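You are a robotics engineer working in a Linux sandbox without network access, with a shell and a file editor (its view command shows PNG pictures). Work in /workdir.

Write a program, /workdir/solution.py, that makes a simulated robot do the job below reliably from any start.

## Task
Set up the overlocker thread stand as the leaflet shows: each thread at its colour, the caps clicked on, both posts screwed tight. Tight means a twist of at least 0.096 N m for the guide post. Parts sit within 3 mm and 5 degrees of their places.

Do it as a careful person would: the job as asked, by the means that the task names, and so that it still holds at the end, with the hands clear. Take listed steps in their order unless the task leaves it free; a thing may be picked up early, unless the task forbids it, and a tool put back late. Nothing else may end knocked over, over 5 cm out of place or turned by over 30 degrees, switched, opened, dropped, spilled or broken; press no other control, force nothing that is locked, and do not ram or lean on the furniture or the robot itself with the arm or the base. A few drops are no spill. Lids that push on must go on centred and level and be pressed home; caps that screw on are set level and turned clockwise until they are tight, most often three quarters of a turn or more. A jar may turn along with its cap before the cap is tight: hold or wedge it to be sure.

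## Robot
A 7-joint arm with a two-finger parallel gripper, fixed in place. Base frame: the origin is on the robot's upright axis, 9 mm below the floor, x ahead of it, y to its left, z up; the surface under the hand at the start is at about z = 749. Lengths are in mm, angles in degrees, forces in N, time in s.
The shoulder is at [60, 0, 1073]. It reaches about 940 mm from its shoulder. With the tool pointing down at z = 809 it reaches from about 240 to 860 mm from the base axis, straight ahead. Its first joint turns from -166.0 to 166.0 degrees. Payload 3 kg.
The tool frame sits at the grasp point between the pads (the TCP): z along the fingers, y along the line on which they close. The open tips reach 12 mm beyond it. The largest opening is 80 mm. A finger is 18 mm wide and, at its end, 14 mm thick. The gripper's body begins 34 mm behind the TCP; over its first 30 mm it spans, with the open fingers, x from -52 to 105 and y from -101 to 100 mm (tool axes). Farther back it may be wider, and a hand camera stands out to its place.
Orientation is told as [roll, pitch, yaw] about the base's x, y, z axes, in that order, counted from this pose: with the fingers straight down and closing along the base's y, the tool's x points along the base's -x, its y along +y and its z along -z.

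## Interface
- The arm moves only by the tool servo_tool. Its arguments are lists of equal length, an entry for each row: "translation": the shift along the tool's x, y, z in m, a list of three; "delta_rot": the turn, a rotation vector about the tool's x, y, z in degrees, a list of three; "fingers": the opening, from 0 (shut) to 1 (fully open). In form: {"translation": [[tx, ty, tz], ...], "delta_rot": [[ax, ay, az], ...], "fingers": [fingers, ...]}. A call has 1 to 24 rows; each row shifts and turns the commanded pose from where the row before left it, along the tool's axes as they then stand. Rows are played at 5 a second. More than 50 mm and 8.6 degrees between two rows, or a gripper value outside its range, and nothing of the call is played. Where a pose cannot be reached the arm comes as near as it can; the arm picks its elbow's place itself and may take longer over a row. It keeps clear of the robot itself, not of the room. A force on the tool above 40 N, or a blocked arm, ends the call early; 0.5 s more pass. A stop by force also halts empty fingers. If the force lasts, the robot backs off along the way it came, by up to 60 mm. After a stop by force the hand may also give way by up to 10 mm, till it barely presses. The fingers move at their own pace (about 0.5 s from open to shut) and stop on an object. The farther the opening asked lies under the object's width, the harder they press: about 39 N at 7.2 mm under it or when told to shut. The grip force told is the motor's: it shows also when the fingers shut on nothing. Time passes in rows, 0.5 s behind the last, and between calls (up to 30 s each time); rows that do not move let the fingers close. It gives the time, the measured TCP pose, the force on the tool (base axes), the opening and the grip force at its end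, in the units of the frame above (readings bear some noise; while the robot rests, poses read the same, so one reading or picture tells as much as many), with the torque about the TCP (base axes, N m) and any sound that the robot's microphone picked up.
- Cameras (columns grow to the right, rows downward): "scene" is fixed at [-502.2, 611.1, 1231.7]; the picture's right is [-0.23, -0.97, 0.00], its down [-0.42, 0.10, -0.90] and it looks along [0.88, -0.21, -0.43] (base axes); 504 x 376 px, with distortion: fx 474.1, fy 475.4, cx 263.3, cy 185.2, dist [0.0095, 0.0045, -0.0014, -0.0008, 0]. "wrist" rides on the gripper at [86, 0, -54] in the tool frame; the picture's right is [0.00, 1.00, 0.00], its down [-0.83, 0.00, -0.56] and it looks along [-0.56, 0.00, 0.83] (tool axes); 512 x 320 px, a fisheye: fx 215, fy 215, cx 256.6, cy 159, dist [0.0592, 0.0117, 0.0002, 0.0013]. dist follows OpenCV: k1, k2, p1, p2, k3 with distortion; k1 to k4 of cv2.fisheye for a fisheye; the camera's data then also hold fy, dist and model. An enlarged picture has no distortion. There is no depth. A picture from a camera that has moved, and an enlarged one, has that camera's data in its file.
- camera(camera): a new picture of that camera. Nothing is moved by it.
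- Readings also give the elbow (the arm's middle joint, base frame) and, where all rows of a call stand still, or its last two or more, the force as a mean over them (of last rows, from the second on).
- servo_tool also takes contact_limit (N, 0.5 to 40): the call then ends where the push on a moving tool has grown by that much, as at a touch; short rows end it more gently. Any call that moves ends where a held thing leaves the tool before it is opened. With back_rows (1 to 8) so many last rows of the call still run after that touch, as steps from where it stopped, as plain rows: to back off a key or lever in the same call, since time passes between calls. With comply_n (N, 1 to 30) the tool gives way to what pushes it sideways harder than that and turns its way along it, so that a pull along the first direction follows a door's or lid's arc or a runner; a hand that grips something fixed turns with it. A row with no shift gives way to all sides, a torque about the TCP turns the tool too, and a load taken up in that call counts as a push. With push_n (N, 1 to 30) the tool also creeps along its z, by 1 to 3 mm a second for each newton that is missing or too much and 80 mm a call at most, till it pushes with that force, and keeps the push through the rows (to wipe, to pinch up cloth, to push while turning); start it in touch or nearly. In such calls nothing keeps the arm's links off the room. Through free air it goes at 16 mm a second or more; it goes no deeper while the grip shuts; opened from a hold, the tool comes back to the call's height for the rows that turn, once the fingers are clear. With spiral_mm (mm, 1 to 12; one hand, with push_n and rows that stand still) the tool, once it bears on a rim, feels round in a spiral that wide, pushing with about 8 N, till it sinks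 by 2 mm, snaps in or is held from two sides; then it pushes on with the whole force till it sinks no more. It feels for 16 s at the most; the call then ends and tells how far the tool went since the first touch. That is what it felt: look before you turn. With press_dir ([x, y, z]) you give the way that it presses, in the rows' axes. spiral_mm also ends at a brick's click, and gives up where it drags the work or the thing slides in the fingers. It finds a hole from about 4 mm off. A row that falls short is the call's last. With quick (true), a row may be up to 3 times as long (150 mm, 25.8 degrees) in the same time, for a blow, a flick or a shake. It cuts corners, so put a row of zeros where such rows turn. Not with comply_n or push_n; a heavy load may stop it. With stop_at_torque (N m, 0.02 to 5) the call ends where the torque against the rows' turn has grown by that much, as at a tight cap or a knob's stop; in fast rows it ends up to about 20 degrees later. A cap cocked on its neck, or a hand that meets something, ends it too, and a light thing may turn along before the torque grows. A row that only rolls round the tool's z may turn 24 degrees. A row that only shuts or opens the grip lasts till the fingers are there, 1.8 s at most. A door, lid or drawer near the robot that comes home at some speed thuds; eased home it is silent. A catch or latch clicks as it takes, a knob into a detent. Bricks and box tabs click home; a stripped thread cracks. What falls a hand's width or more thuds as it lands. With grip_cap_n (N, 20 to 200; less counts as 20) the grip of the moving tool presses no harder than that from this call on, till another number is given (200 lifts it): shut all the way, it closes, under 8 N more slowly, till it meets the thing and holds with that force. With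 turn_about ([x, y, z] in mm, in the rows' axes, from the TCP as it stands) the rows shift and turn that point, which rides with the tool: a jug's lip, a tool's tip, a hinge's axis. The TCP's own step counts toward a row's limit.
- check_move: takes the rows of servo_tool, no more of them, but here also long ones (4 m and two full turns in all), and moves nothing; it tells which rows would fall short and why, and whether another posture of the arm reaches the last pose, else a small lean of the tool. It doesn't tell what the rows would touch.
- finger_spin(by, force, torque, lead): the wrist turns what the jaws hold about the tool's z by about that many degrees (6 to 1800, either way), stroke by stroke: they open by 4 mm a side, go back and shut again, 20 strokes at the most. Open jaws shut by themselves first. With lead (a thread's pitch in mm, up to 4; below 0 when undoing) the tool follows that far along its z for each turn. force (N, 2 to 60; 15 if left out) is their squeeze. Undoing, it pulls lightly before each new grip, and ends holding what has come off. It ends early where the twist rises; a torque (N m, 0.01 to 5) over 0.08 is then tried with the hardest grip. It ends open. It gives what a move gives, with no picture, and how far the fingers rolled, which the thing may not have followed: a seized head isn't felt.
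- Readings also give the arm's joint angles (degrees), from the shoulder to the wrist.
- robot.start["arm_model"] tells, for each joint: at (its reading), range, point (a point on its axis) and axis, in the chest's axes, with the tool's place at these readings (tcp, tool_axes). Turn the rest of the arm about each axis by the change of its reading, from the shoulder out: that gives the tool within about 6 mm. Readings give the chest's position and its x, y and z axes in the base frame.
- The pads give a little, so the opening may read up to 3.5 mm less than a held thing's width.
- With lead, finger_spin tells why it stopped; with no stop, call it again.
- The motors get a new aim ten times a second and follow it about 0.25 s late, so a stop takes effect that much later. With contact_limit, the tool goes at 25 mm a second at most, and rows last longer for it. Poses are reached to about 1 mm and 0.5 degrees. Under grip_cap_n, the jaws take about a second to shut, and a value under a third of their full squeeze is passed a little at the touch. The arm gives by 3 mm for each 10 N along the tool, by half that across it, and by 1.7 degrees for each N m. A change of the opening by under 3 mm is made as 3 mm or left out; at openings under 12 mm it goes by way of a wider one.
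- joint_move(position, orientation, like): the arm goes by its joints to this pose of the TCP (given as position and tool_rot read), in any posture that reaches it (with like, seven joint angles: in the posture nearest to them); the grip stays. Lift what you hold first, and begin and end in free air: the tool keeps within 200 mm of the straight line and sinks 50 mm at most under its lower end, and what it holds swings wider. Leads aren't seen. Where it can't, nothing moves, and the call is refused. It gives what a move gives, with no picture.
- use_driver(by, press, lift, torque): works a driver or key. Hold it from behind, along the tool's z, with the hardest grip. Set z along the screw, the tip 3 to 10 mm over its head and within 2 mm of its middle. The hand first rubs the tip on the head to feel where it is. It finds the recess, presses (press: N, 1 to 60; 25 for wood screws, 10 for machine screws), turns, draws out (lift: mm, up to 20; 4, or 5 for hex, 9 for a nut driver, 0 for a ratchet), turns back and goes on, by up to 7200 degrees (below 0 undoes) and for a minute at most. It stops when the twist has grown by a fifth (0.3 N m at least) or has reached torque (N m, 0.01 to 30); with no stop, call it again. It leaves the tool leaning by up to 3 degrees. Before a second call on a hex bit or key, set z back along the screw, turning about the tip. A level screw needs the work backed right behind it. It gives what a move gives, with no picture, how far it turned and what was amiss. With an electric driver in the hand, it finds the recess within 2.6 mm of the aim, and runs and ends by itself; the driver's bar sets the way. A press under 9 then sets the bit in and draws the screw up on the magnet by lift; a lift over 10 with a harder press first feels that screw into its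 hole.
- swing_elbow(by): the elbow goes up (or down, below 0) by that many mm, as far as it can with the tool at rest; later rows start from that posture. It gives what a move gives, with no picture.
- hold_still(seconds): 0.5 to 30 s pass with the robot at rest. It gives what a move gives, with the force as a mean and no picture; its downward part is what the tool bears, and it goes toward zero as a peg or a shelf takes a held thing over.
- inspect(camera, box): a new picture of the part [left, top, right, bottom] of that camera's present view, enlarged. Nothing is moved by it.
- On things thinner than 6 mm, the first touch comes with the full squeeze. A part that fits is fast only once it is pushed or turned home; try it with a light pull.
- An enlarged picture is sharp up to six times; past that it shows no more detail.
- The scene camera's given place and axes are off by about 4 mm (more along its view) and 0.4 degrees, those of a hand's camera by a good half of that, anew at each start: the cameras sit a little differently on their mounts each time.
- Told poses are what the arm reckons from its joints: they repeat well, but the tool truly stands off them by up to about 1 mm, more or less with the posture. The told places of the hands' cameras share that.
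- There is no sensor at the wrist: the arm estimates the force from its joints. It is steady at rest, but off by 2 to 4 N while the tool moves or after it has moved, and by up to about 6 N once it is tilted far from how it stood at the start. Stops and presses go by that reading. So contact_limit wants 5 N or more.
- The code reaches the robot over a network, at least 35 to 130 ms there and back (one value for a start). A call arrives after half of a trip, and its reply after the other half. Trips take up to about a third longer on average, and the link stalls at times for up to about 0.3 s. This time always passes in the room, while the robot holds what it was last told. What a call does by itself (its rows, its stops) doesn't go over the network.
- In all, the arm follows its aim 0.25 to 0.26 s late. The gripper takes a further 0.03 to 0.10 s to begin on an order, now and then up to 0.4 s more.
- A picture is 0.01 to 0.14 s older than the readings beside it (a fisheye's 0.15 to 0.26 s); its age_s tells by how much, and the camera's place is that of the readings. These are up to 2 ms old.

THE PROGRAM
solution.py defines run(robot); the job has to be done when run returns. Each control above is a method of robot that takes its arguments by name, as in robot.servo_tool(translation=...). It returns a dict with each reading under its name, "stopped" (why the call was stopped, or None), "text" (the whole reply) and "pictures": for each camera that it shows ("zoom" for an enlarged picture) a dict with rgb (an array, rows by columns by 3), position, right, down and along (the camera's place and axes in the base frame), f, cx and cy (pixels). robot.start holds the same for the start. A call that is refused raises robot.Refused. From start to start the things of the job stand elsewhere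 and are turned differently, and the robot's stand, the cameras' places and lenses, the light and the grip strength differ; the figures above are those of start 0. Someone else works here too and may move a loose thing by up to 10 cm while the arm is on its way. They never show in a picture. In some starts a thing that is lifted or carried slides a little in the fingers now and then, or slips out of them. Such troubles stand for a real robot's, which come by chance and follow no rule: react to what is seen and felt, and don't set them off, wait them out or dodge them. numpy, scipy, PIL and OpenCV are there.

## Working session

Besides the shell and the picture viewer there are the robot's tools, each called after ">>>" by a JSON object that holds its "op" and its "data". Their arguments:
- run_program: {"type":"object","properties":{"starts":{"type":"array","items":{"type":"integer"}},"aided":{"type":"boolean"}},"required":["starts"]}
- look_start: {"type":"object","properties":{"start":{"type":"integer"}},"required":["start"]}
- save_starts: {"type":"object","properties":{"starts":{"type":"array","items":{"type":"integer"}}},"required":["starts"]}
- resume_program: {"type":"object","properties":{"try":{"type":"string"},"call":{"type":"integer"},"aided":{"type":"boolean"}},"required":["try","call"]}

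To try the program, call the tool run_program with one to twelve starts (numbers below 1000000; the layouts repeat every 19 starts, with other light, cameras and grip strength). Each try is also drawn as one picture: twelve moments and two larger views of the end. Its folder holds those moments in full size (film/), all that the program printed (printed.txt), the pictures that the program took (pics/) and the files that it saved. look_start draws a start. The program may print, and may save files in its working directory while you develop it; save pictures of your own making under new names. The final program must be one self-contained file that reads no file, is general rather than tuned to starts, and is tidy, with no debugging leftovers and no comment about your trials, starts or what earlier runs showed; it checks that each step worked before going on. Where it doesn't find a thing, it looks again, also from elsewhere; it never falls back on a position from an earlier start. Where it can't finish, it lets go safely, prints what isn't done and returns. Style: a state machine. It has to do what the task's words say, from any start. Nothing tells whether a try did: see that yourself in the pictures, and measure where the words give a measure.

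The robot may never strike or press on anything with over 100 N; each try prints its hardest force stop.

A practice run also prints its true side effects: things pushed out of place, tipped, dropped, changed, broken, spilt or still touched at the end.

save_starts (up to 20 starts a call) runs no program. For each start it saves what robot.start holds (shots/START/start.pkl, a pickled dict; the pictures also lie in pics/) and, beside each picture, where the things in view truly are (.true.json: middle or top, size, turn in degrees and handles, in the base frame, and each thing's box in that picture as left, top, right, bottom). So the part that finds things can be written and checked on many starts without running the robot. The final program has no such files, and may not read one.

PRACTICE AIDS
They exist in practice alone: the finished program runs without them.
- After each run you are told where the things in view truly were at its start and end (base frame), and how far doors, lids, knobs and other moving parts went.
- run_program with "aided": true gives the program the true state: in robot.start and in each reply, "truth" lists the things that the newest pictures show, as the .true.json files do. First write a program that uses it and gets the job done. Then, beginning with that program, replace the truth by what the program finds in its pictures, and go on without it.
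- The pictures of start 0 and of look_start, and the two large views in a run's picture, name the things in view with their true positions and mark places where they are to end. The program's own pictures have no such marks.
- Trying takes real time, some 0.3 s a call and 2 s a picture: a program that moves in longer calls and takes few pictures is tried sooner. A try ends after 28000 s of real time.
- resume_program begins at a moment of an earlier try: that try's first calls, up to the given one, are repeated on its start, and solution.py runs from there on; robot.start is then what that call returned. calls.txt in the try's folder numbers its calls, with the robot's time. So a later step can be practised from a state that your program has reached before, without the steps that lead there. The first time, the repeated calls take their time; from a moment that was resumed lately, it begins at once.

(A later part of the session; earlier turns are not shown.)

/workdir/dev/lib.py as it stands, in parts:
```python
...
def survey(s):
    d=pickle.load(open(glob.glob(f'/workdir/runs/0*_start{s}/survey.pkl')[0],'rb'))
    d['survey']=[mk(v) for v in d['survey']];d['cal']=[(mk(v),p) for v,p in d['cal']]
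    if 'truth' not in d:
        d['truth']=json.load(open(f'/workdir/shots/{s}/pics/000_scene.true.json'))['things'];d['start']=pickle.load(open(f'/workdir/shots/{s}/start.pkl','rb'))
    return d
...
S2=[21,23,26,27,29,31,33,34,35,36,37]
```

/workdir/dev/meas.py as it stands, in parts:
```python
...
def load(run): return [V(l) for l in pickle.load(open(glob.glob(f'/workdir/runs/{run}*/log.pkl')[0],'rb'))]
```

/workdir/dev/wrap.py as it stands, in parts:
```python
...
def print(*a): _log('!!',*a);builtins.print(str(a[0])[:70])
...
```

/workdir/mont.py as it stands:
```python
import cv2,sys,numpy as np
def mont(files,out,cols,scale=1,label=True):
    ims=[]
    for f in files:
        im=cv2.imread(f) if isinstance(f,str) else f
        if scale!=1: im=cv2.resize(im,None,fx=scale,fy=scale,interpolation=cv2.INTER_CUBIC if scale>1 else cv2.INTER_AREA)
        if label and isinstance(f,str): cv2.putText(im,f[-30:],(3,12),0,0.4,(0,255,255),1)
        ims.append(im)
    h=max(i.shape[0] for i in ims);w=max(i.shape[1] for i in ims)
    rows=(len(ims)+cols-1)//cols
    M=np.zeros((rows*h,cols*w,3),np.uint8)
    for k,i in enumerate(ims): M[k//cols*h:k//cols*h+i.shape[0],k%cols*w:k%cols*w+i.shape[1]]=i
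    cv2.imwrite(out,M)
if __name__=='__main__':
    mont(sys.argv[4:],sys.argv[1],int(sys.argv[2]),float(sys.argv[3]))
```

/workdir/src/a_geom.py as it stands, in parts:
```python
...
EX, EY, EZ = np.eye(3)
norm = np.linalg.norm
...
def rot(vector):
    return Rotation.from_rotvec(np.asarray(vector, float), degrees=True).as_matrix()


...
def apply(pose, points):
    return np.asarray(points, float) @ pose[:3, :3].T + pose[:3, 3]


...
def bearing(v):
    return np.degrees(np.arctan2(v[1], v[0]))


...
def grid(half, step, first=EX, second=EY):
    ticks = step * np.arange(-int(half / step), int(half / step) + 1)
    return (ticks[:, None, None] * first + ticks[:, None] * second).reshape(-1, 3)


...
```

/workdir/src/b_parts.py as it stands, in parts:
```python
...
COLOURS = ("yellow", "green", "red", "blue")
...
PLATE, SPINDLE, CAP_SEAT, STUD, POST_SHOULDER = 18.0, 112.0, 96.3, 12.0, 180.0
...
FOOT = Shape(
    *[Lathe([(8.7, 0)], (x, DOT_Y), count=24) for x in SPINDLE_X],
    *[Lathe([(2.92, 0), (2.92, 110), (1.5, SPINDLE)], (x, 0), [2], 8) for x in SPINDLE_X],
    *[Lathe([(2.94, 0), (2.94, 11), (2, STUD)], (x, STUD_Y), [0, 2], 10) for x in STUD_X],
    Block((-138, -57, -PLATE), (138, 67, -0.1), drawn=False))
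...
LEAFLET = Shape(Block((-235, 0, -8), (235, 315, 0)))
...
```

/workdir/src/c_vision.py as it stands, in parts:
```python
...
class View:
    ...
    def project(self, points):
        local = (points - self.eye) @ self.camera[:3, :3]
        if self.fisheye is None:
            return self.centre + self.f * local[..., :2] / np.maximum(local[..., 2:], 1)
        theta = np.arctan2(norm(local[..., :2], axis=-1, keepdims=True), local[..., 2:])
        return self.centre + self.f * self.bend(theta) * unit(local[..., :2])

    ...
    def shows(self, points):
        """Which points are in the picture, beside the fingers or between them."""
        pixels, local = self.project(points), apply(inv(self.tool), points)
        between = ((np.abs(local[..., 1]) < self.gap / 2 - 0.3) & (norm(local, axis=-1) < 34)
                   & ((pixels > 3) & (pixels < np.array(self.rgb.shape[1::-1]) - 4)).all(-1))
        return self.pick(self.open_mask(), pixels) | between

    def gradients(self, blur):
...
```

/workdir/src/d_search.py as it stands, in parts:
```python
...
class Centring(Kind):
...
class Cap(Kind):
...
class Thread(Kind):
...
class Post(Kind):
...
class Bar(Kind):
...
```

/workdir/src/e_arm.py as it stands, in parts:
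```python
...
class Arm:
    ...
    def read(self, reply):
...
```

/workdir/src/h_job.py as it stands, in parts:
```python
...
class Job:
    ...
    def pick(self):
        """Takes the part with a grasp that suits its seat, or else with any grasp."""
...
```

```bash
cd /workdir && for s in 0 23 26; do echo == $s; grep -c POSTURE runs/014_start$s/trace.txt; done; cut -c1-200 runs/014_start23/trace.txt | sed -n '1,150p' | grep -v "held\|probe\|foot s\|rise\|CHOOSE" | head -110
```

```text
== 0
1
== 23
25
== 26
66
FIND_FOOT c0 t0 r0   
CALIBRATE c3 t4 r3   
SURVEY c17 t28 r20   
   detect yellow thread False ['0.81 [238.2 730.3 739.8] t0.9']
   detect green thread False ['0.87 [288.8 571.4 739.4] t0.2']
   detect red thread False ['0.80 [326.3 676.4 739.5] t0.4']
   detect blue thread False ['0.69 [ 95.9 687.9 762.2] t96.0']
   detect guide bar False ['0.89 [540.6 138.9 747.4] t0.2']
   detect guide post False ['0.83 [695.3 209.5 739.8] t0.1', '0.76 [629.2 284.3 739.5] t0.1']
   detect centring cone False ['0.89 [596.  153.3 739.2] t0.6', '0.85 [714.2 149.8 739.7] t0.8', '0.83 [551.  319.2 736.2] t14.0', '0.78 [613.8 348.5 739. ] t0.2']
   detect cap False ['0.82 [206.7 524.2 739.3] t12.9', '0.81 [239.  630.2 739.4] t2.4', '0.78 [ 74.3 628.1 738.2] t16.4', '0.73 [129.7 574.1 739.6] t18.8']
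LOOK c71 t90 r127 centring cone 0 
PICK c77 t128 r147 centring cone 0 
   grasp [595.8 153.3 739.7] t0.1 cost 0 pitch 0 w 26.4 (array([-0.,  0.,  0.]), np.float64(20.15434474487364))
   gap 26.4 [-0.5  0.6 26.6]
CARRY c83 t140 r156 centring cone 0 
INSERT c87 t147 r163 centring cone 0 
VERIFY c94 t158 r172 centring cone 0 
LOOK c100 t166 r180 centring cone 1 
PICK c106 t177 r188 centring cone 1 
   grasp [551.3 319.2 737.7] t14.9 cost 23 pitch 0 w 26.4 (array([-14.7,  -2.3,   0. ]), np.float64(98.89346592106253))
   gap 26.4 [ 0.4  0.1 26. ]
CARRY c112 t189 r195 centring cone 1 
INSERT c115 t194 r202 centring cone 1 
VERIFY c122 t206 r212 centring cone 1 
LOOK c128 t214 r220 centring cone 2 
PICK c134 t225 r229 centring cone 2 
   grasp [714.  149.5 739.9] t0.2 cost 26 pitch -15 w 26.4 (array([14.2,  4. ,  0. ]), np.float64(105.84256544474817))
   gap 26.6 [ 7.  -0.1 25.7]
CARRY c140 t238 r239 centring cone 2 
INSERT c144 t245 r247 centring cone 2 
VERIFY c151 t256 r255 centring cone 2 
LOOK c157 t264 r263 centring cone 3 
PICK c164 t278 r272 centring cone 3 
   grasp [613.6 348.6 740. ] t0.3 cost 24 pitch 15 w 26.4 (array([-14.5,  -2.5,   0. ]), np.float64(99.56772249085739))
   gap 26.9 [-6.1  0.3 25.5]
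CARRY c170 t291 r281 centring cone 3 
INSERT c174 t299 r289 centring cone 3 
VERIFY c181 t310 r301 centring cone 3 
LOOK c187 t318 r311 blue thread 7 
   POSTURE [ 59.4  49.4  37.   83.2 -23.   56.8 -83.4] [  87.2   42.4    0.1   83.8    9.8   54.7 -100.8]
PICK c194 t332 r321 blue thread 7 
   grasp [ 95.8 688.8 761.7] t96.2 cost 2 pitch -90 w 48.4 (array([-4.9,  3.8,  0. ]), np.float64(52.16644764498372))
   gap 48.0 [50.   0.6  0.1]
SET_DOWN c200 t344 r329 blue thread  
LOOK c213 t369 r354 blue thread 7 
PICK c219 t379 r361 blue thread 7 
   grasp [684.2 -12.9 760.3] t93.8 cost 53 pitch -45 w 45.0 (array([48.7,  2.4,  0. ]), np.float64(-87.14694318843752))
!! pick: stopped in row 13: the arm was blocked (hand on something outside); the commanded pose is now the measured one
RECOVER c220 t383 r365 blue thread 7 
!! recover: stopped in row 4: the arm was blocked; the commanded pose is now the measured one
RECOVER c223 t387 r367 blue thread 7 
LOOK c226 t392 r372 blue thread 7 
PICK c232 t403 r381 blue thread 7 
   grasp [684.3 -12.9 760.1] t93.8 cost 53 pitch -45 w 45.0 (array([48.7,  2.4,  0. ]), np.float64(-87.2260939496602))
!! pick: stopped in row 13: the arm was blocked; the commanded pose is now the measured one
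RECOVER c233 t409 r384 blue thread 7 
LOOK c236 t414 r390 green thread 5 
   POSTURE [ 11.9  33.1  57.9 119.6 -42.6  40.9  21.6] [ 67.9  18.    0.  122.2   1.1  31.8  -7.2]
PICK c243 t429 r401 green thread 5 
   grasp [288.5 572.  739.2] t0.3 cost 4 pitch 0 w 44.6 (array([ 0. , -0.3,  0. ]), np.float64(6.022909856487331))
   POSTURE [ 21.3  42.3  50.5 110.5 -43.9  48.4  21.2] [ 68.3  28.3   0.  113.1   0.   38.3  -6.2]
   gap 44.6 [-0.8 -0.3 77.2]
CARRY c249 t440 r411 green thread 5 
INSERT c252 t445 r417 green thread 5 
VERIFY c259 t459 r433 green thread 5 
   POSTURE [-36.6  36.4  83.3 135.4 -39.4  48.1 -68.2] [  47.2    4.     0.1  137.6   12.4   39.7 -104.9]
LOOK c265 t466 r442 red thread 6 
   POSTURE [ 27.   59.4  58.2  78.  -42.6  67.6 -74.8] [  65.6   41.8    0.1   80.1    9.5   58.9 -100.1]
   POSTURE [ 31.8  44.8  44.7  93.  -38.3  49.8  14.9] [68.2 34.6  0.  94.9  1.4 42.7 -7.3]
   LOSE cap [129.7 574.1 739.6] t18.8 [82.9 82.1 91.2 38.4]
   detect cap False ['1.00 [128.4 567.3 737.2] t1.9']
PICK c271 t478 r453 red thread 6 
   grasp [325.8 675.8 739.2] t0.1 cost 4 pitch 0 w 44.6 (array([-0.1, -0.1,  0. ]), np.float64(-52.729769659879))
   POSTURE [ 46.   50.8  30.4  80.8 -28.5  56.2  67.3] [68.6 45.9 -0.  81.8 -0.4 52.3 53. ]
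   gap 44.6 [-0.5 -0.4 76.6]
CARRY c277 t491 r464 red thread 6 
INSERT c280 t497 r470 red thread 6 
VERIFY c287 t510 r488 red thread 6 
LOOK c293 t518 r497 yellow thread 4 
   POSTURE [ 56.6  51.   33.6  72.3 -36.8  66.   99.9] [79.  45.6 -0.1 73.9 -8.9 60.  87.5]
   POSTURE [ 38.2  52.5  50.9  85.1 -46.2  55.6  16.8] [76.  38.8  0.  87.7  1.2 45.3 -7.4]
PICK c299 t529 r506 yellow thread 4 
   grasp [237.8 729.4 739.1] t0.3 cost 0 pitch 0 w 44.6 (array([ 0. , -0.3,  0. ]), np.float64(8.461006030822489))
   POSTURE [ 46.6  62.   46.5  71.  -44.9  64.8  11.3] [76.3 50.7  0.  73.3  0.2 55.7 -8.2]
   gap 43.9 [-0.2  0.3 77.6]
CARRY c305 t540 r515 yellow thread 4 
```

View /workdir/runs/014_start23/film.png

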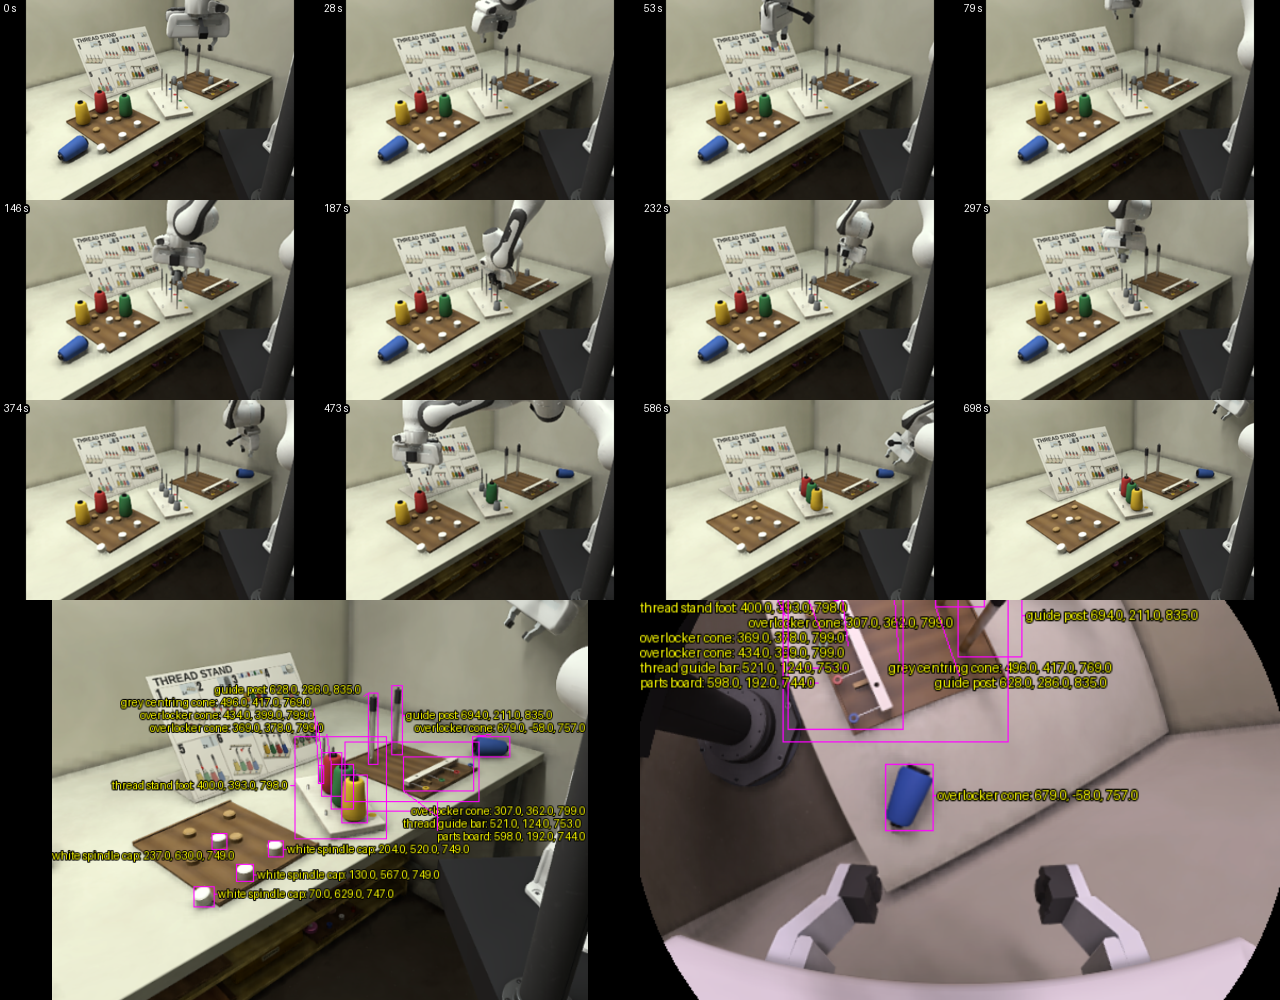

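```bash
cd /workdir && ls runs/014_start23/film shots; sed -n '218,226p' runs/014_start23/calls.txt | cut -c1-400; cat dev/lib.py; cat dev/mont.py
```

```text
runs/014_start23/film:
00_0s.png
01_28s.png
02_53s.png
03_79s.png
04_146s.png
05_187s.png
06_232s.png
07_297s.png
08_374s.png
09_473s.png
10_586s.png
11_698s.png

shots:
0
1
10
11
12
13
14
15
16
17
18
2
3
4
5
6
7
8
9
218 378.6 s inspect
219 378.7 s inspect
220 383.4 s servo_tool
221 384.6 s servo_tool
222 385.9 s servo_tool
223 387.3 s servo_tool
224 388.4 s servo_tool
225 389.6 s servo_tool
226 392.1 s servo_tool
import glob,pickle,json,sys,time
for f in sorted(glob.glob('/workdir/src/[a-z]_*.py')): exec(compile(open(f).read(),f,'exec'))
sys.path.insert(0,'/workdir')
from mont import mont
cv2.setNumThreads(1)
np.set_printoptions(precision=2,suppress=True,linewidth=170)
def mk(d):
    v=View.__new__(View);v.__dict__=dict(d);v.cache={};return v
def survey(s):
    d=pickle.load(open(glob.glob(f'/workdir/runs/0*_start{s}/survey.pkl')[0],'rb'))
    d['survey']=[mk(v) for v in d['survey']];d['cal']=[(mk(v),p) for v,p in d['cal']]
    if 'truth' not in d:
        d['truth']=json.load(open(f'/workdir/shots/{s}/pics/000_scene.true.json'))['things'];d['start']=pickle.load(open(f'/workdir/shots/{s}/start.pkl','rb'))
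    return d
def draw(v,items,text='',others=()):
    im=v.rgb[:,:,::-1].copy()
    for sh,pose in items:
        for u in v.project(visible_outline(sh,pose,v,others)[0]): cv2.circle(im,tuple((u*8).astype(int)),7,(0,255,0),-1,cv2.LINE_AA,3)
    cv2.putText(im,text,(3,14),0,0.5,(255,0,255),1);return im
SS=[0,1,3,5,6,8,9,10,11,13,15]
S2=[21,23,26,27,29,31,33,34,35,36,37]cat: dev/mont.py: No such file or directory
```

```bash
cd /workdir && python3 dev/mont.py /tmp/m.png 4 0.75 $(for s in $(seq 0 18); do ls shots/$s/pics/*scene.png; done)
```

```text
python3.13: can't open file '/workdir/dev/mont.py': [Errno 2] No such file or directory
```

View /tmp/m.png

```text
The path /tmp/m.png does not exist. Please provide a valid path.
```

```bash
cd /workdir && cat mont.py; python3 mont.py /tmp/m.png 4 0.75 $(for s in $(seq 0 18); do ls shots/$s/pics/*scene.png; done) runs/014_start23/film/10_586s.png
```

```text
import cv2,sys,numpy as np
def mont(files,out,cols,scale=1,label=True):
    ims=[]
    for f in files:
        im=cv2.imread(f) if isinstance(f,str) else f
        if scale!=1: im=cv2.resize(im,None,fx=scale,fy=scale,interpolation=cv2.INTER_CUBIC if scale>1 else cv2.INTER_AREA)
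        if label and isinstance(f,str): cv2.putText(im,f[-30:],(3,12),0,0.4,(0,255,255),1)
        ims.append(im)
    h=max(i.shape[0] for i in ims);w=max(i.shape[1] for i in ims)
    rows=(len(ims)+cols-1)//cols
    M=np.zeros((rows*h,cols*w,3),np.uint8)
    for k,i in enumerate(ims): M[k//cols*h:k//cols*h+i.shape[0],k%cols*w:k%cols*w+i.shape[1]]=i
    cv2.imwrite(out,M)
if __name__=='__main__':
    mont(sys.argv[4:],sys.argv[1],int(sys.argv[2]),float(sys.argv[3]))
```

View /tmp/m.png

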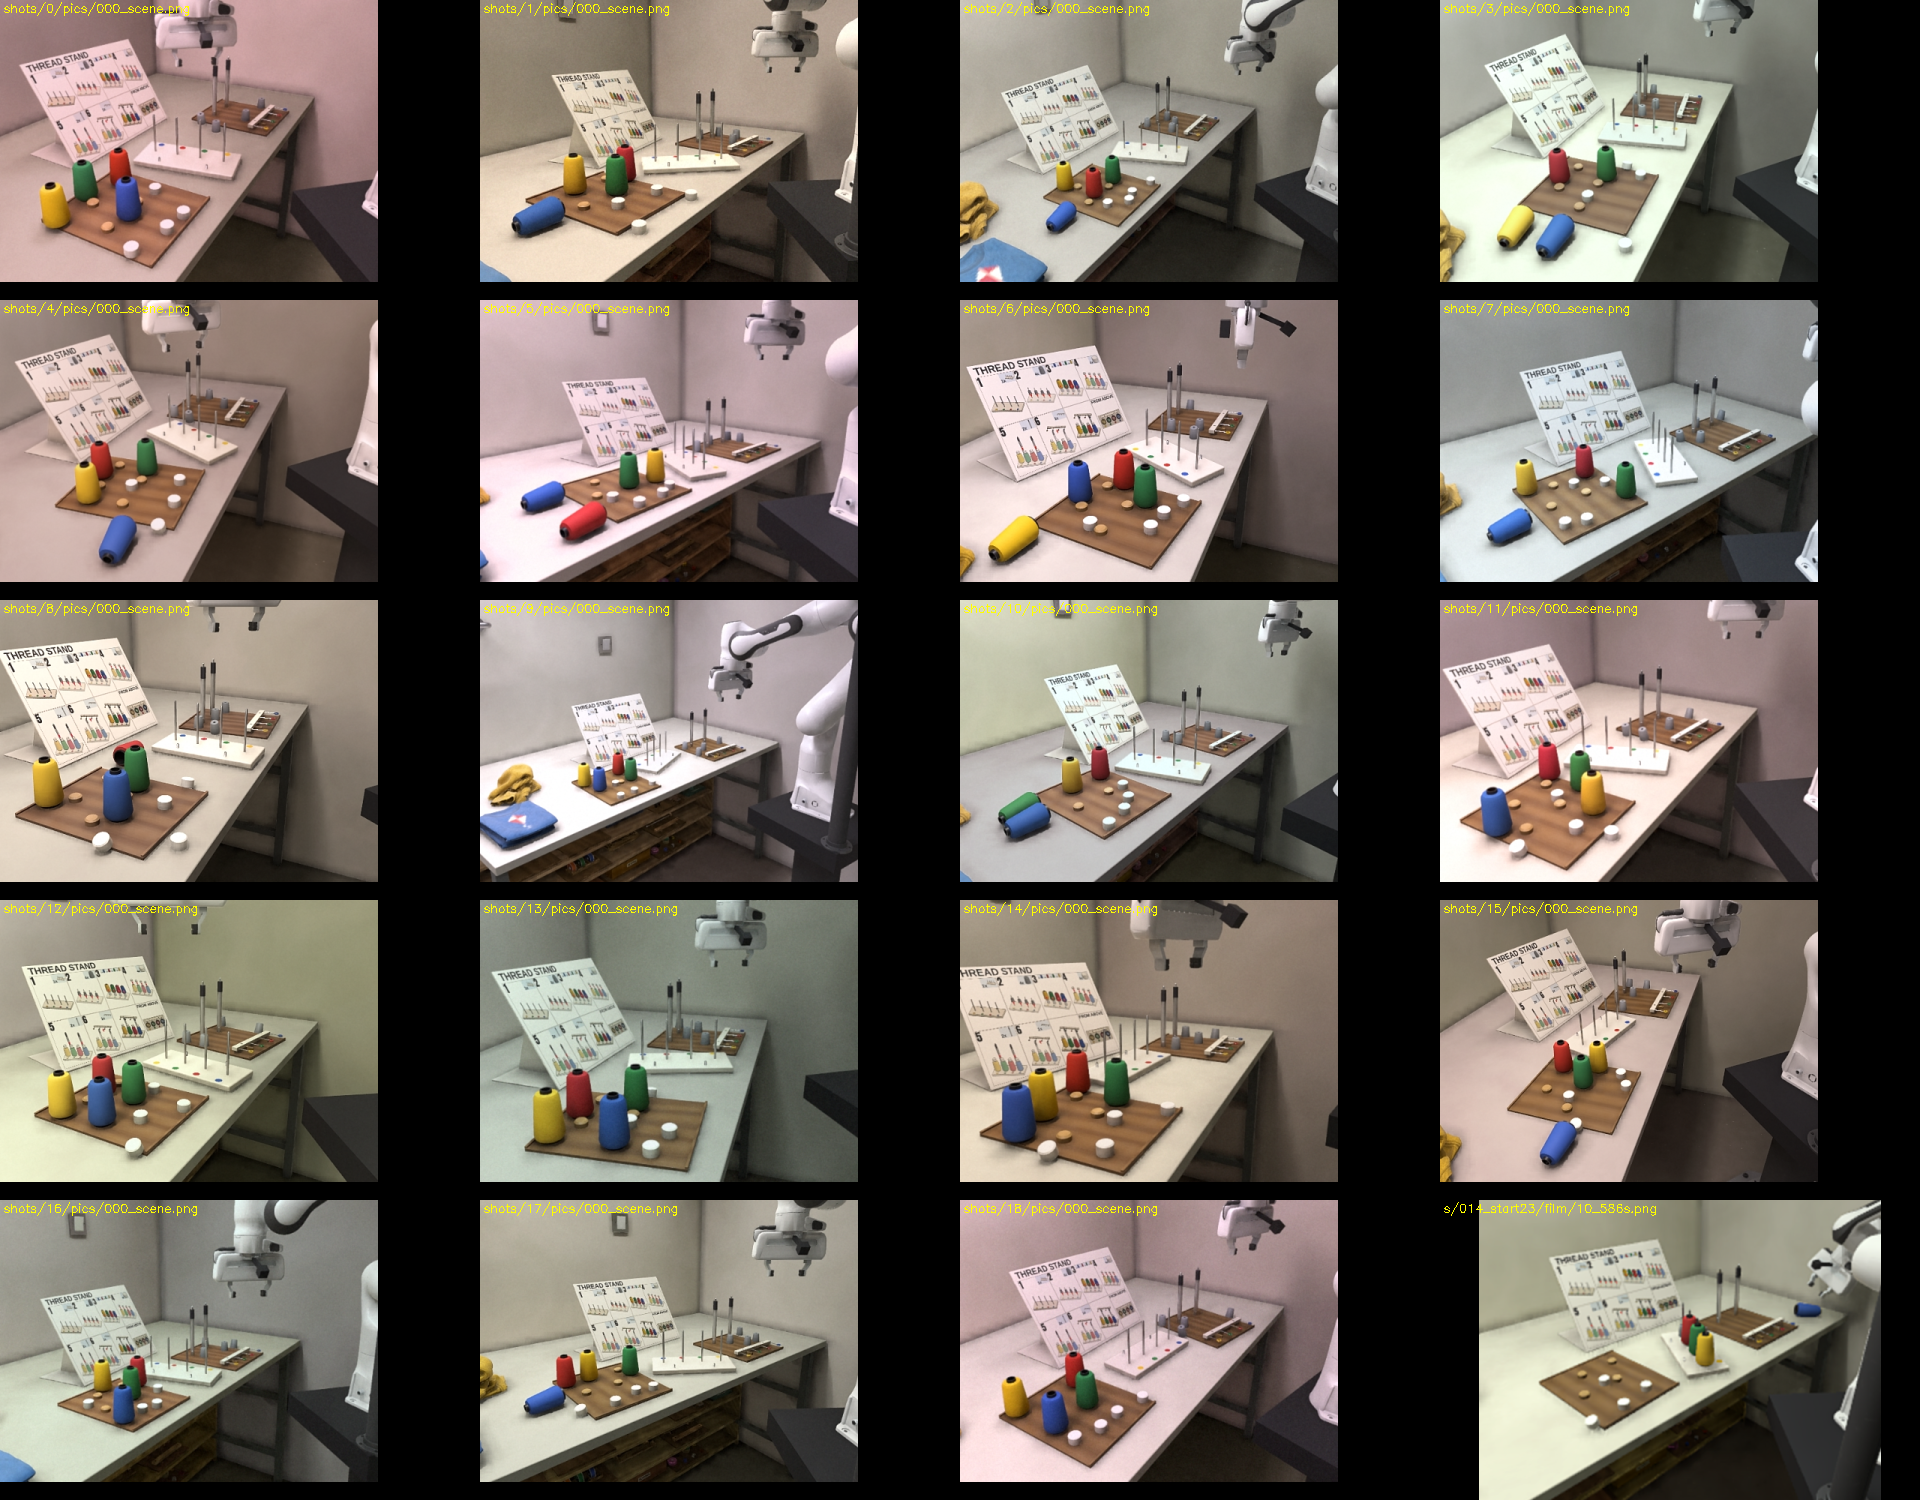

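```bash
cd /workdir && python3 - <<'E'
import json;d=json.load(open('shots/0/pics/000_scene.true.json'));print([ (t['name'],[k for k in t]) for t in d['things']][:3]);print(set(t['name'] for t in d['things']))
E
cat > dev/t8.py <<'E'
exec(open('/workdir/dev/lib.py').read())
C={0:(315,95),1:(325,130),2:(296,108),3:(293,85),4:(287,88),5:(340,140),6:(310,100),8:(310,105),9:(298,142),10:(328,125),11:(318,108),12:(318,121),13:(288,120),14:(313,131),15:(260,75),16:(300,140),17:(348,143),18:(324,106)}
for s,c in C.items():
    st=pickle.load(open(f'/workdir/shots/{s}/start.pkl','rb'));p=st['pictures']['scene']
    T=json.load(open(f'/workdir/shots/{s}/pics/000_scene.true.json'))['things']
    pos=lambda t:np.array(t.get('middle',t.get('top')))
    foot=[t for t in T if 'foot' in t['name']][0];boards=[t for t in T if 'board' in t['name']]
    z=pos(foot)[2]-65
    u=np.array(c)/0.75
    r=np.array(p['along'])+np.array(p['right'])*(u[0]-p['cx'])/p['f']+np.array(p['down'])*(u[1]-p['cy'])/p['f']
    e=np.array(p['position']);P=e+r*(z-e[2])/r[2]
    yaw=[b['turn'] for b in boards]; lf=[t for t in T if 'leaf' in t['name'] or 'card' in t['name']]
    a=yaw[0];a=(a+135)%180-135
    R=rot(-a*EZ)
    print(s,'yaw',yaw,[l['turn'] for l in lf],'corner',(R@P)[:2].round(),'foot',(R@pos(foot))[:2].round(),'boards',[(R@pos(b))[:2].round() for b in boards],'leaf',[(R@pos(b))[:2].round() for b in lf],'cam',(R@e).round(),'hand',(R@st['position']).round())
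E
python3 dev/t8.py
```

```text
[('thread stand foot', ['name', 'centre', 'size', 'yaw', 'tilt', 'foot_top_z', 'box']), ('grey centring cone', ['name', 'centre', 'size', 'yaw', 'tilt', 'foot_top_z', 'box']), ('overlocker cone', ['name', 'centre', 'size', 'yaw', 'tilt', 'foot_top_z', 'box'])]
{'white spindle cap', 'thread stand foot', 'overlocker cone', 'thread guide bar', 'guide post', 'grey centring cone'}Traceback (most recent call last):
  File "/workdir/dev/t8.py", line 8, in <module>
    z=pos(foot)[2]-65
      ~~~~~~~~~^^^
IndexError: too many indices for array: array is 0-dimensional, but 1 were indexed
```

```bash
cd /workdir && cat dev/t3.py; ls /tmp/world*; cat > dev/t8.py <<'E'
exec(open('/workdir/dev/lib.py').read())
C={0:(315,95,185,282),1:(325,130,110,282),2:(296,108,140,282),3:(293,85,190,282),4:(287,88,200,282),5:(340,140,90,282),6:(310,100,260,282),8:(310,105,200,282),9:(298,142,20,272),10:(328,125,130,282),11:(318,108,160,282),12:(318,121,175,282),13:(288,120,235,282),14:(313,131,205,282),15:(260,75,185,282),16:(300,140,100,282),17:(348,143,85,282),18:(324,106,170,282)}
for s,c in C.items():
    st=pickle.load(open(f'/workdir/shots/{s}/start.pkl','rb'));p=st['pictures']['scene']
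    T=json.load(open(f'/workdir/shots/{s}/pics/000_scene.true.json'))['things']
    pos=lambda t:np.array(t['centre'])
    foot=[t for t in T if 'foot' in t['name']][0];bar=[t for t in T if 'bar' in t['name']][0]
    z=pos(foot)[2]-65
    e=np.array(p['position'])
    def bp(c):
        u=np.array(c)/0.75
        r=np.array(p['along'])+np.array(p['right'])*(u[0]-p['cx'])/p['f']+np.array(p['down'])*(u[1]-p['cy'])/p['f']
        return e+r*(z-e[2])/r[2]
    P=bp(c[:2]);a=bearing(P-bp(c[2:]))
    R=rot(-a*EZ);X=np.array([R@pos(t) for t in T])
    print(s,f'yaw {a:.0f}',bar['yaw'],'corner',(R@P)[:2].round(),'foot',(R@pos(foot))[:2].round(),'parts',X.min(0)[:2].round(),X.max(0)[:2].round(),'cam',(R@e).round(),'hand',(R@st['position']).round())
E
python3 dev/t8.py
```

```text
exec(open('/workdir/dev/lib.py').read())
NM={'centring cone':'grey','cap':'cap','guide post':'post','guide bar':'bar'}
KINDS=[(Thread(c),1) for c in COLOURS]+[(Post(),2),(Bar(),1),(Centring(),4),(Cap(),4)]
for s in map(int,sys.argv[1:]):
    d=survey(s);T=d['foot'][2,3]-PLATE;known=[(FOOT,d['foot'])];S=d['survey'];t=time.time();parts=[]
    if len(S)>20:
        cloud=np.vstack([stereo_points(a,b) for a,b in zip(S[::2],S[1::2])]);L=find_leaflet(cloud,T);known.append((LEAFLET,L));V=S[::2]
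    else: V=S;L=None
    tiles=grid(1100,TILE)+T*EZ;r=norm(tiles[:,:2]-[60,0],axis=1);tiles=tiles[(r>330)&(r<1020)]
    o=f'{s}:'
    for i,(kind,n) in enumerate(KINDS):
        F=detect(kind,V,T,tiles,known,n);o+=f' |'
        if len(F)<n:o+=' MISSING'
        for sc,p in F:
            parts.append((i,p));known.append((kind.shape,p));c=apply(p,kind.shape.middle if kind.shape is not BAR else (0,-24.5,5.5))
            tr=min((x for x in d['truth'] if NM.get(kind.name,'overl') in x['name']),key=lambda x:norm(c-x['centre']))
            e=norm(c-tr['centre']);dt=angle(p[:3,2],EZ)-tr['tilt']
            o+=f" {sc*100:.0f}"+(f"(e{e:.1f} t{dt:.0f}/{tr['tilt']})" if e>3 or abs(dt)>6 else '')
    print(o,f'{time.time()-t:.0f}s',flush=True)
    pickle.dump(dict(parts=parts,foot=d['foot'],leaflet=L,clutter=find_clutter(cloud,T,known) if L is not None else np.zeros((0,3)),spots=find_spots(S,T,known),start={k:v for k,v in d['start'].items() if k!='pictures'}),open(f'/tmp/world{s}.pkl','wb'))
/tmp/world1.pkl
/tmp/world15.pkl
/tmp/world21.pkl
/tmp/world23.pkl
/tmp/world26.pkl
/tmp/world27.pkl
/tmp/world29.pkl
/tmp/world3.pkl
/tmp/world31.pkl
/tmp/world33.pkl
/tmp/world34.pkl
/tmp/world35.pkl
/tmp/world36.pkl
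/tmp/world37.pkl
/tmp/world5.pkl
/tmp/world6.pkl
0 yaw -41 -43.0 corner [728. 356.] foot [-25. 559.] parts [-385.  449.] [472. 682.] cam [-780.  133. 1232.] hand [  27.  559. 1020.]
1 yaw -37 -42.0 corner [855. 380.] foot [ 37. 522.] parts [-452.  395.] [438. 657.] cam [-854.   19. 1055.] hand [ 291.  331. 1012.]
2 yaw -56 -56.0 corner [588. 460.] foot [-72. 661.] parts [-547.  556.] [289. 799.] cam [-1185.    25.  1419.] hand [ 169.  388. 1040.]
3 yaw -50 -42.0 corner [716. 397.] foot [ 58. 579.] parts [-461.  434.] [445. 709.] cam [-889.  209. 1285.] hand [ 233.  394. 1060.]
4 yaw -48 -48.0 corner [644. 350.] foot [-21. 560.] parts [-490.  468.] [369. 695.] cam [-932.  202. 1235.] hand [ -76.  555. 1052.]
5 yaw -56 -60.0 corner [691. 337.] foot [ 27. 562.] parts [-444.  448.] [426. 663.] cam [-791.  -71. 1068.] hand [ 258.  391. 1090.]
6 yaw -99 -101.0 corner [699. 447.] foot [  1. 653.] parts [-452.  557.] [458. 817.] cam [-916.  380. 1211.] hand [ -29.  485. 1048.]
8 yaw -51 -48.0 corner [672. 479.] foot [ 15. 649.] parts [-448.  540.] [391. 823.] cam [-875.  302. 1112.] hand [-108.  549. 1066.]
9 yaw -77 -82.0 corner [529. 479.] foot [-89. 754.] parts [-481.  582.] [330. 783.] cam [-1286.  -451.  1392.] hand [ -26.  410. 1095.]
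10 yaw -77 -81.0 corner [581. 412.] foot [-157.  580.] parts [-592.  493.] [269. 725.] cam [-934.   34. 1170.] hand [ 280.  405. 1067.]
11 yaw -40 -47.0 corner [613. 369.] foot [-60. 585.] parts [-469.  417.] [362. 677.] cam [-824.   77. 1203.] hand [ 211.  352. 1071.]
12 yaw -36 -45.0 corner [711. 378.] foot [ 31. 561.] parts [-340.  478.] [481. 704.] cam [-761.  127. 1113.] hand [-191.  494. 1107.]
13 yaw -32 -32.0 corner [579. 412.] foot [-15. 600.] parts [-451.  503.] [368. 714.] cam [-950.  324. 1108.] hand [ 128.  496. 1012.]
14 yaw -76 -75.0 corner [541. 407.] foot [-70. 702.] parts [-499.  492.] [352. 713.] cam [-914.  226. 1051.] hand [-322.  458. 1025.]
15 yaw -39 -39.0 corner [734. 434.] foot [ 68. 697.] parts [-417.  522.] [505. 727.] cam [-841.  295. 1328.] hand [ -80.  378. 1072.]
16 yaw -46 -46.0 corner [611. 433.] foot [-85. 637.] parts [-441.  522.] [310. 746.] cam [-1098.   -63.  1188.] hand [ -95.  383. 1037.]
17 yaw -48 -52.0 corner [691. 394.] foot [ 24. 598.] parts [-455.  517.] [487. 747.] cam [-723.  -78. 1141.] hand [ 153.  354. 1071.]
18 yaw -75 -86.0 corner [625. 347.] foot [-53. 594.] parts [-461.  446.] [375. 687.] cam [-817.   66. 1257.] hand [ 116.  389. 1073.]
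```

```bash
cd /workdir && cat dev/t7.py dev/sub.py; cut -c1-160 runs/014_start26/trace.txt | grep -v "POSTURE\|CHOOSE" | sed -n '12,75p'
```

```text
exec(open('/workdir/dev/lib.py').read())
KINDS=[Thread(c) for c in COLOURS]+[Post(),Bar(),Centring(),Cap()]
for s in map(int,sys.argv[1:]):
    W=pickle.load(open(f'/tmp/world{s}.pkl','rb'));foot=W['foot'];T=foot[2,3]-PLATE;model=Kinematics(W['start']);t0=time.time()
    parts=[[KINDS[i],p,i] for i,p in W['parts']]
    im=np.zeros((400,450,3),np.uint8)
    def px(p): return (int((1150-p[1])/3.6),int((1200-p[0])/3.6))
    for p,r in zip(*W['spots']): cv2.circle(im,px(p),1,(0,int(min(255,r*3)),0),-1)
    def obst(me): return np.vstack([apply(foot,FOOT.skin),W['clutter']]+([apply(W['leaflet'],LEAFLET.skin)] if W['leaflet'] is not None else [])+[apply(q[1],q[0].shape.skin) for q in parts if q is not me])
    for p in obst(None): cv2.circle(im,px(p),0,(200,100,int(min(255,p[2]-T))),-1)
    cv2.imwrite(f'/tmp/map{s}.png',im)
    o=f'{s}:'
    for idx in ([6],[0,1,2,3],[7],[4],[5]):
        todo=[q for q in parts if q[2] in idx];n=0;o+=' |'
        while todo:
            C=[(Planner(model,T,obst(q)).picks(q[0],q[1]),q) for q in todo]
            M,q=min(C,key=lambda c:cheapest(c[0]).cost);todo=[x for x in todo if x is not q];k=q[0]
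            seat=foot@shift({6:(SPINDLE_X[n],0,0),7:(SPINDLE_X[n],0,CAP_SEAT),4:(STUD_X[n%2],STUD_Y,0),5:(0,STUD_Y,180)}.get(q[2]) or (SPINDLE_X[q[2]],0,0));n+=1
            P=obst(q);P2=P[norm((P-seat[:3,3])[:,:2],axis=1)>4];pl=Planner(model,T,P2)
            best=min([(m.cost+pl.onto_seat(k,seat,m.grasp).cost,m.cost,m.grasp.pitch) for m in M],default=(np.inf,np.inf,0))
            o+=f" {'L' if q[1][2,2]<.5 else ''}{best[0]:.0f}"+(f"/{best[1]:.0f}@{best[2]}" if best[0]>30 else '')
            if best[0]>110 and M:
                t=time.time();m=pl.onto_table(k,M[0].grasp,W['spots'],k.lying if abs(M[0].grasp.pitch)>50 else 0);o+=f"[{M[0].cost:.0f}@{M[0].grasp.pitch} {m.cost:.0f} {time.time()-t:.0f}s]"
            q[1]=seat
    print(o,f'{time.time()-t0:.0f}s',flush=True)
def sub(f,a,b):
    f='/workdir/src/'+f;s=open(f).read();assert s.count(a)==1,(f,s.count(a),a);open(f,'w').write(s.replace(a,b))
LOOK c71 t92 r124 centring cone 0 
PICK c77 t131 r144 centring cone 0 
   grasp [639.7 157.7 747. ] t0.3 cost 10 pitch -15 w 26.4 (array([ -8.3, -12.2,   0. ]), np.float64(-34.17922455444197))
!! pick: the centring cone is not where it was
RECOVER c79 t137 r149 centring cone 0 
LOOK c82 t143 r154 centring cone 0 
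   LOSE centring cone [639.7 157.7 747. ] t0.3 [84.9 84.6 90.2  3.7]
   detect centring cone False ['0.80 [701.3  78.6 746.5] t0.1']
PICK c88 t153 r163 centring cone 0 
   grasp [661.9 221.1 745.1] t14.8 cost 16 pitch 15 w 26.4 (array([-1.3,  3.6,  0. ]), np.float64(-59.73972417521435))
   probe False left [ 0.  -0.7 -0.5] F [-0.4 -0.6  1.2]
   gap 26.9 [-6.5  0.3 25.6]
CARRY c95 t169 r175 centring cone 0 
   held s0.86 moved 0.9 [-7.2 -0.1 26.1] [ 14.7  -0.  -55.4] 26.9
   foot s0.93 [-0.  -0.1  0.1] -0.01
INSERT c98 t175 r181 centring cone 0 
   held s0.90 moved 0.4 [-7.2  0.2 26.4] [ 14.7   0.1 -55.4] 26.9
   probe False left [ 0.1  0.7 -0.2] F [-1.3 -0.5  1.2]
   probe False left [-0.6 -0.6  0.1] F [-0.6  0.1  0.4]
VERIFY c105 t187 r190 centring cone 0 
   foot s0.92 [-0.1  0.1 -0.5] 0.01
   rise centring cone s0.81 -0.0 [-0.1  0.6 -0. ] t0.1
LOOK c111 t195 r198 centring cone 1 
PICK c118 t209 r208 centring cone 1 
   grasp [839.3  32.8 744.5] t13.9 cost 53 pitch -15 w 26.4 (array([24.9,  1.4,  0. ]), np.float64(63.633994950435664))
   probe False left [-0.4  0.9 -0.6] F [1.9 0.1 0.3]
   gap 26.4 [ 7.3 -0.4 25.6]
CARRY c124 t222 r217 centring cone 1 
   held s0.96 moved 0.7 [ 7.6  0.2 25.9] [-14.4  -0.5 -55.5] 26.4
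   foot s0.90 [-0.  -0.1  0.3] 0.00
INSERT c128 t229 r226 centring cone 1 
   held s0.94 moved 0.3 [ 7.3  0.2 26.1] [-14.4  -0.4 -55.5] 26.4
   probe False left [0.4 0.2 0.5] F [-0.5  0.8  1.1]
   probe False left [-0.7 -0.2 -0.1] F [-1.1  0.   0.8]
VERIFY c135 t241 r236 centring cone 1 
   foot s0.93 [0.1 0.1 0. ] -0.01
   rise centring cone s0.87 0.1 [ 0.6 -0.2  0.1] t0.3
LOOK c141 t249 r243 centring cone 2 
PICK c147 t261 r251 centring cone 2 
   grasp [701.6  78.7 746.6] t0.2 cost 23 pitch -15 w 26.4 (array([  2.2, -14.8,   0. ]), np.float64(7.871798351254938))
   probe False left [ 0.3  0.6 -0.2] F [1.4 1.2 2.4]
   gap 26.9 [ 7.5 -0.2 26. ]
CARRY c154 t276 r262 centring cone 2 
   held s0.95 moved 0.5 [ 7.8  0.  25.9] [-15.1   0.1 -55.3] 26.9
   foot s0.90 [-0.1  0.1  0.1] -0.03
INSERT c158 t283 r270 centring cone 2 
   held s0.94 moved 0.3 [ 7.7 -0.2 25.9] [-15.2   0.1 -55.3] 26.9
   probe False left [ 0.4 -0.2  0.2] F [-0.2  0.   0. ]
   probe False left [-0.3  0.1  0.2] F [ 1.  -0.5  0.8]
VERIFY c165 t295 r279 centring cone 2 
   foot s0.91 [ 0.2 -0.1  0. ] 0.06
   rise centring cone s0.89 0.0 [ 0.3 -0.   0. ] t0.1
LOOK c171 t302 r285 centring cone 3 
PICK c177 t314 r294 centring cone 3 
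MAKE_ROOM c177 t314 r294 centring cone 3 
LOOK c177 t314 r298 guide post  
PICK c183 t326 r306 guide post  
   grasp [716.3 164.4 746.6] t0.1 cost 0 pitch 0 w 17.0 (array([ 0. , -0.1,  0. ]), np.float64(160.43419447677462))
   probe False left [-0.4  0.6 -0. ] F [ 0.6 -0.5  2.3]
   gap 17.9 [  1.5   0.9 163.7]
SET_DOWN c190 t341 r316 guide post  
   held s0.89 moved 1.7 [  1.9   0.5 163.1] [ -0.1  -0.2 -57.3] 17.9
   held s0.78 moved 1.4 [  1.6   0.7 163.6] [ -0.4  -0.2 -57.3] 17.9
   probe True left [-0.1  0.2  4.1] F [1.2 0.1 1.2]
```

View /workdir/runs/014_start26/film.png

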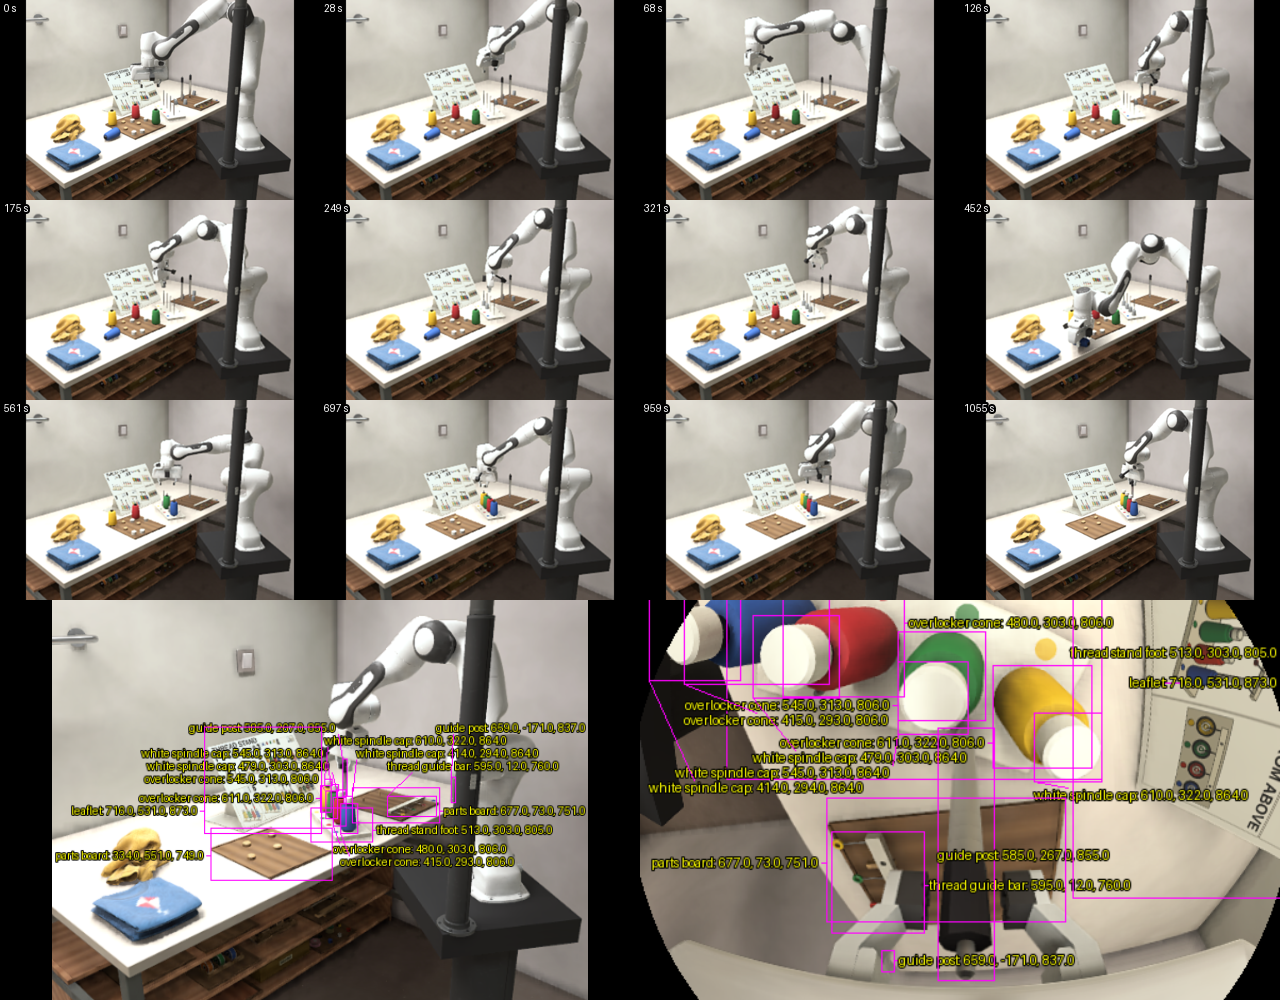

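```bash
cd /workdir && cat > dev/t9.py <<'E'
exec(open('/workdir/dev/lib.py').read())
KINDS=[Thread(c) for c in COLOURS]+[Post(),Bar(),Centring(),Cap()]
ims=[]
for s in S2:
    W=pickle.load(open(f'/tmp/world{s}.pkl','rb'));d=survey(s);views=d['survey'];table=W['foot'][2,3]-PLATE;cell=4.
    things=[(FOOT,W['foot']),(LEAFLET,W['leaflet'])]+[(KINDS[i].shape,p) for i,p in W['parts']]
    places = grid(1100, cell) + (table + 2) * EZ
    side = int(np.sqrt(len(places)))
    seen, plain = np.zeros((2, len(places)));col=np.zeros((len(places),3))
    for view in views:
        slope = np.hypot(*(norm(g, axis=2) for g in view.gradients(2.0)))
        shown = view.shows(places)
        seen += shown
        plain += shown & view.pick(cv2.dilate(slope, np.ones((5, 5))) < 9, view.project(places))
        col+=shown[:,None]*view.pick(view.rgb,view.project(places))
    bare = ((plain > 0.6 * seen) & (seen > 1)).reshape(side, side).astype(np.uint8)
    room = cell * cv2.distanceTransform(bare, cv2.DIST_L2, 5)
    patches = cv2.connectedComponents((room > 14).astype(np.uint8))[1]
    corners = np.array([apply(pose, shape.middle)[1::-1] for shape, pose in things]) / cell
    among = cv2.fillConvexPoly(np.zeros_like(bare), cv2.convexHull(np.int32(corners + side // 2)), 1)
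    free=np.isin(patches, patches[among > 0])&(room>14)
    im=(col/np.maximum(seen,1)[:,None]).reshape(side,side,3)[:,:,::-1].astype(np.uint8).copy()
    cv2.drawContours(im,cv2.findContours(free.astype(np.uint8),cv2.RETR_LIST,cv2.CHAIN_APPROX_NONE)[0],-1,(0,255,0),1)
    a=bearing(W['leaflet'][:3,0])
    im=cv2.warpAffine(im[::-1,::-1].copy(),cv2.getRotationMatrix2D((side//2,side//2),-90-a,1),(side,side))[:side//2-30]
    cv2.putText(im,str(s),(3,14),0,0.5,(255,0,255),1);ims.append(im)
mont(ims,'/tmp/m.png',3)
E
OMP_NUM_THREADS=1 python3 dev/t9.py
```

```text
(no output)
```

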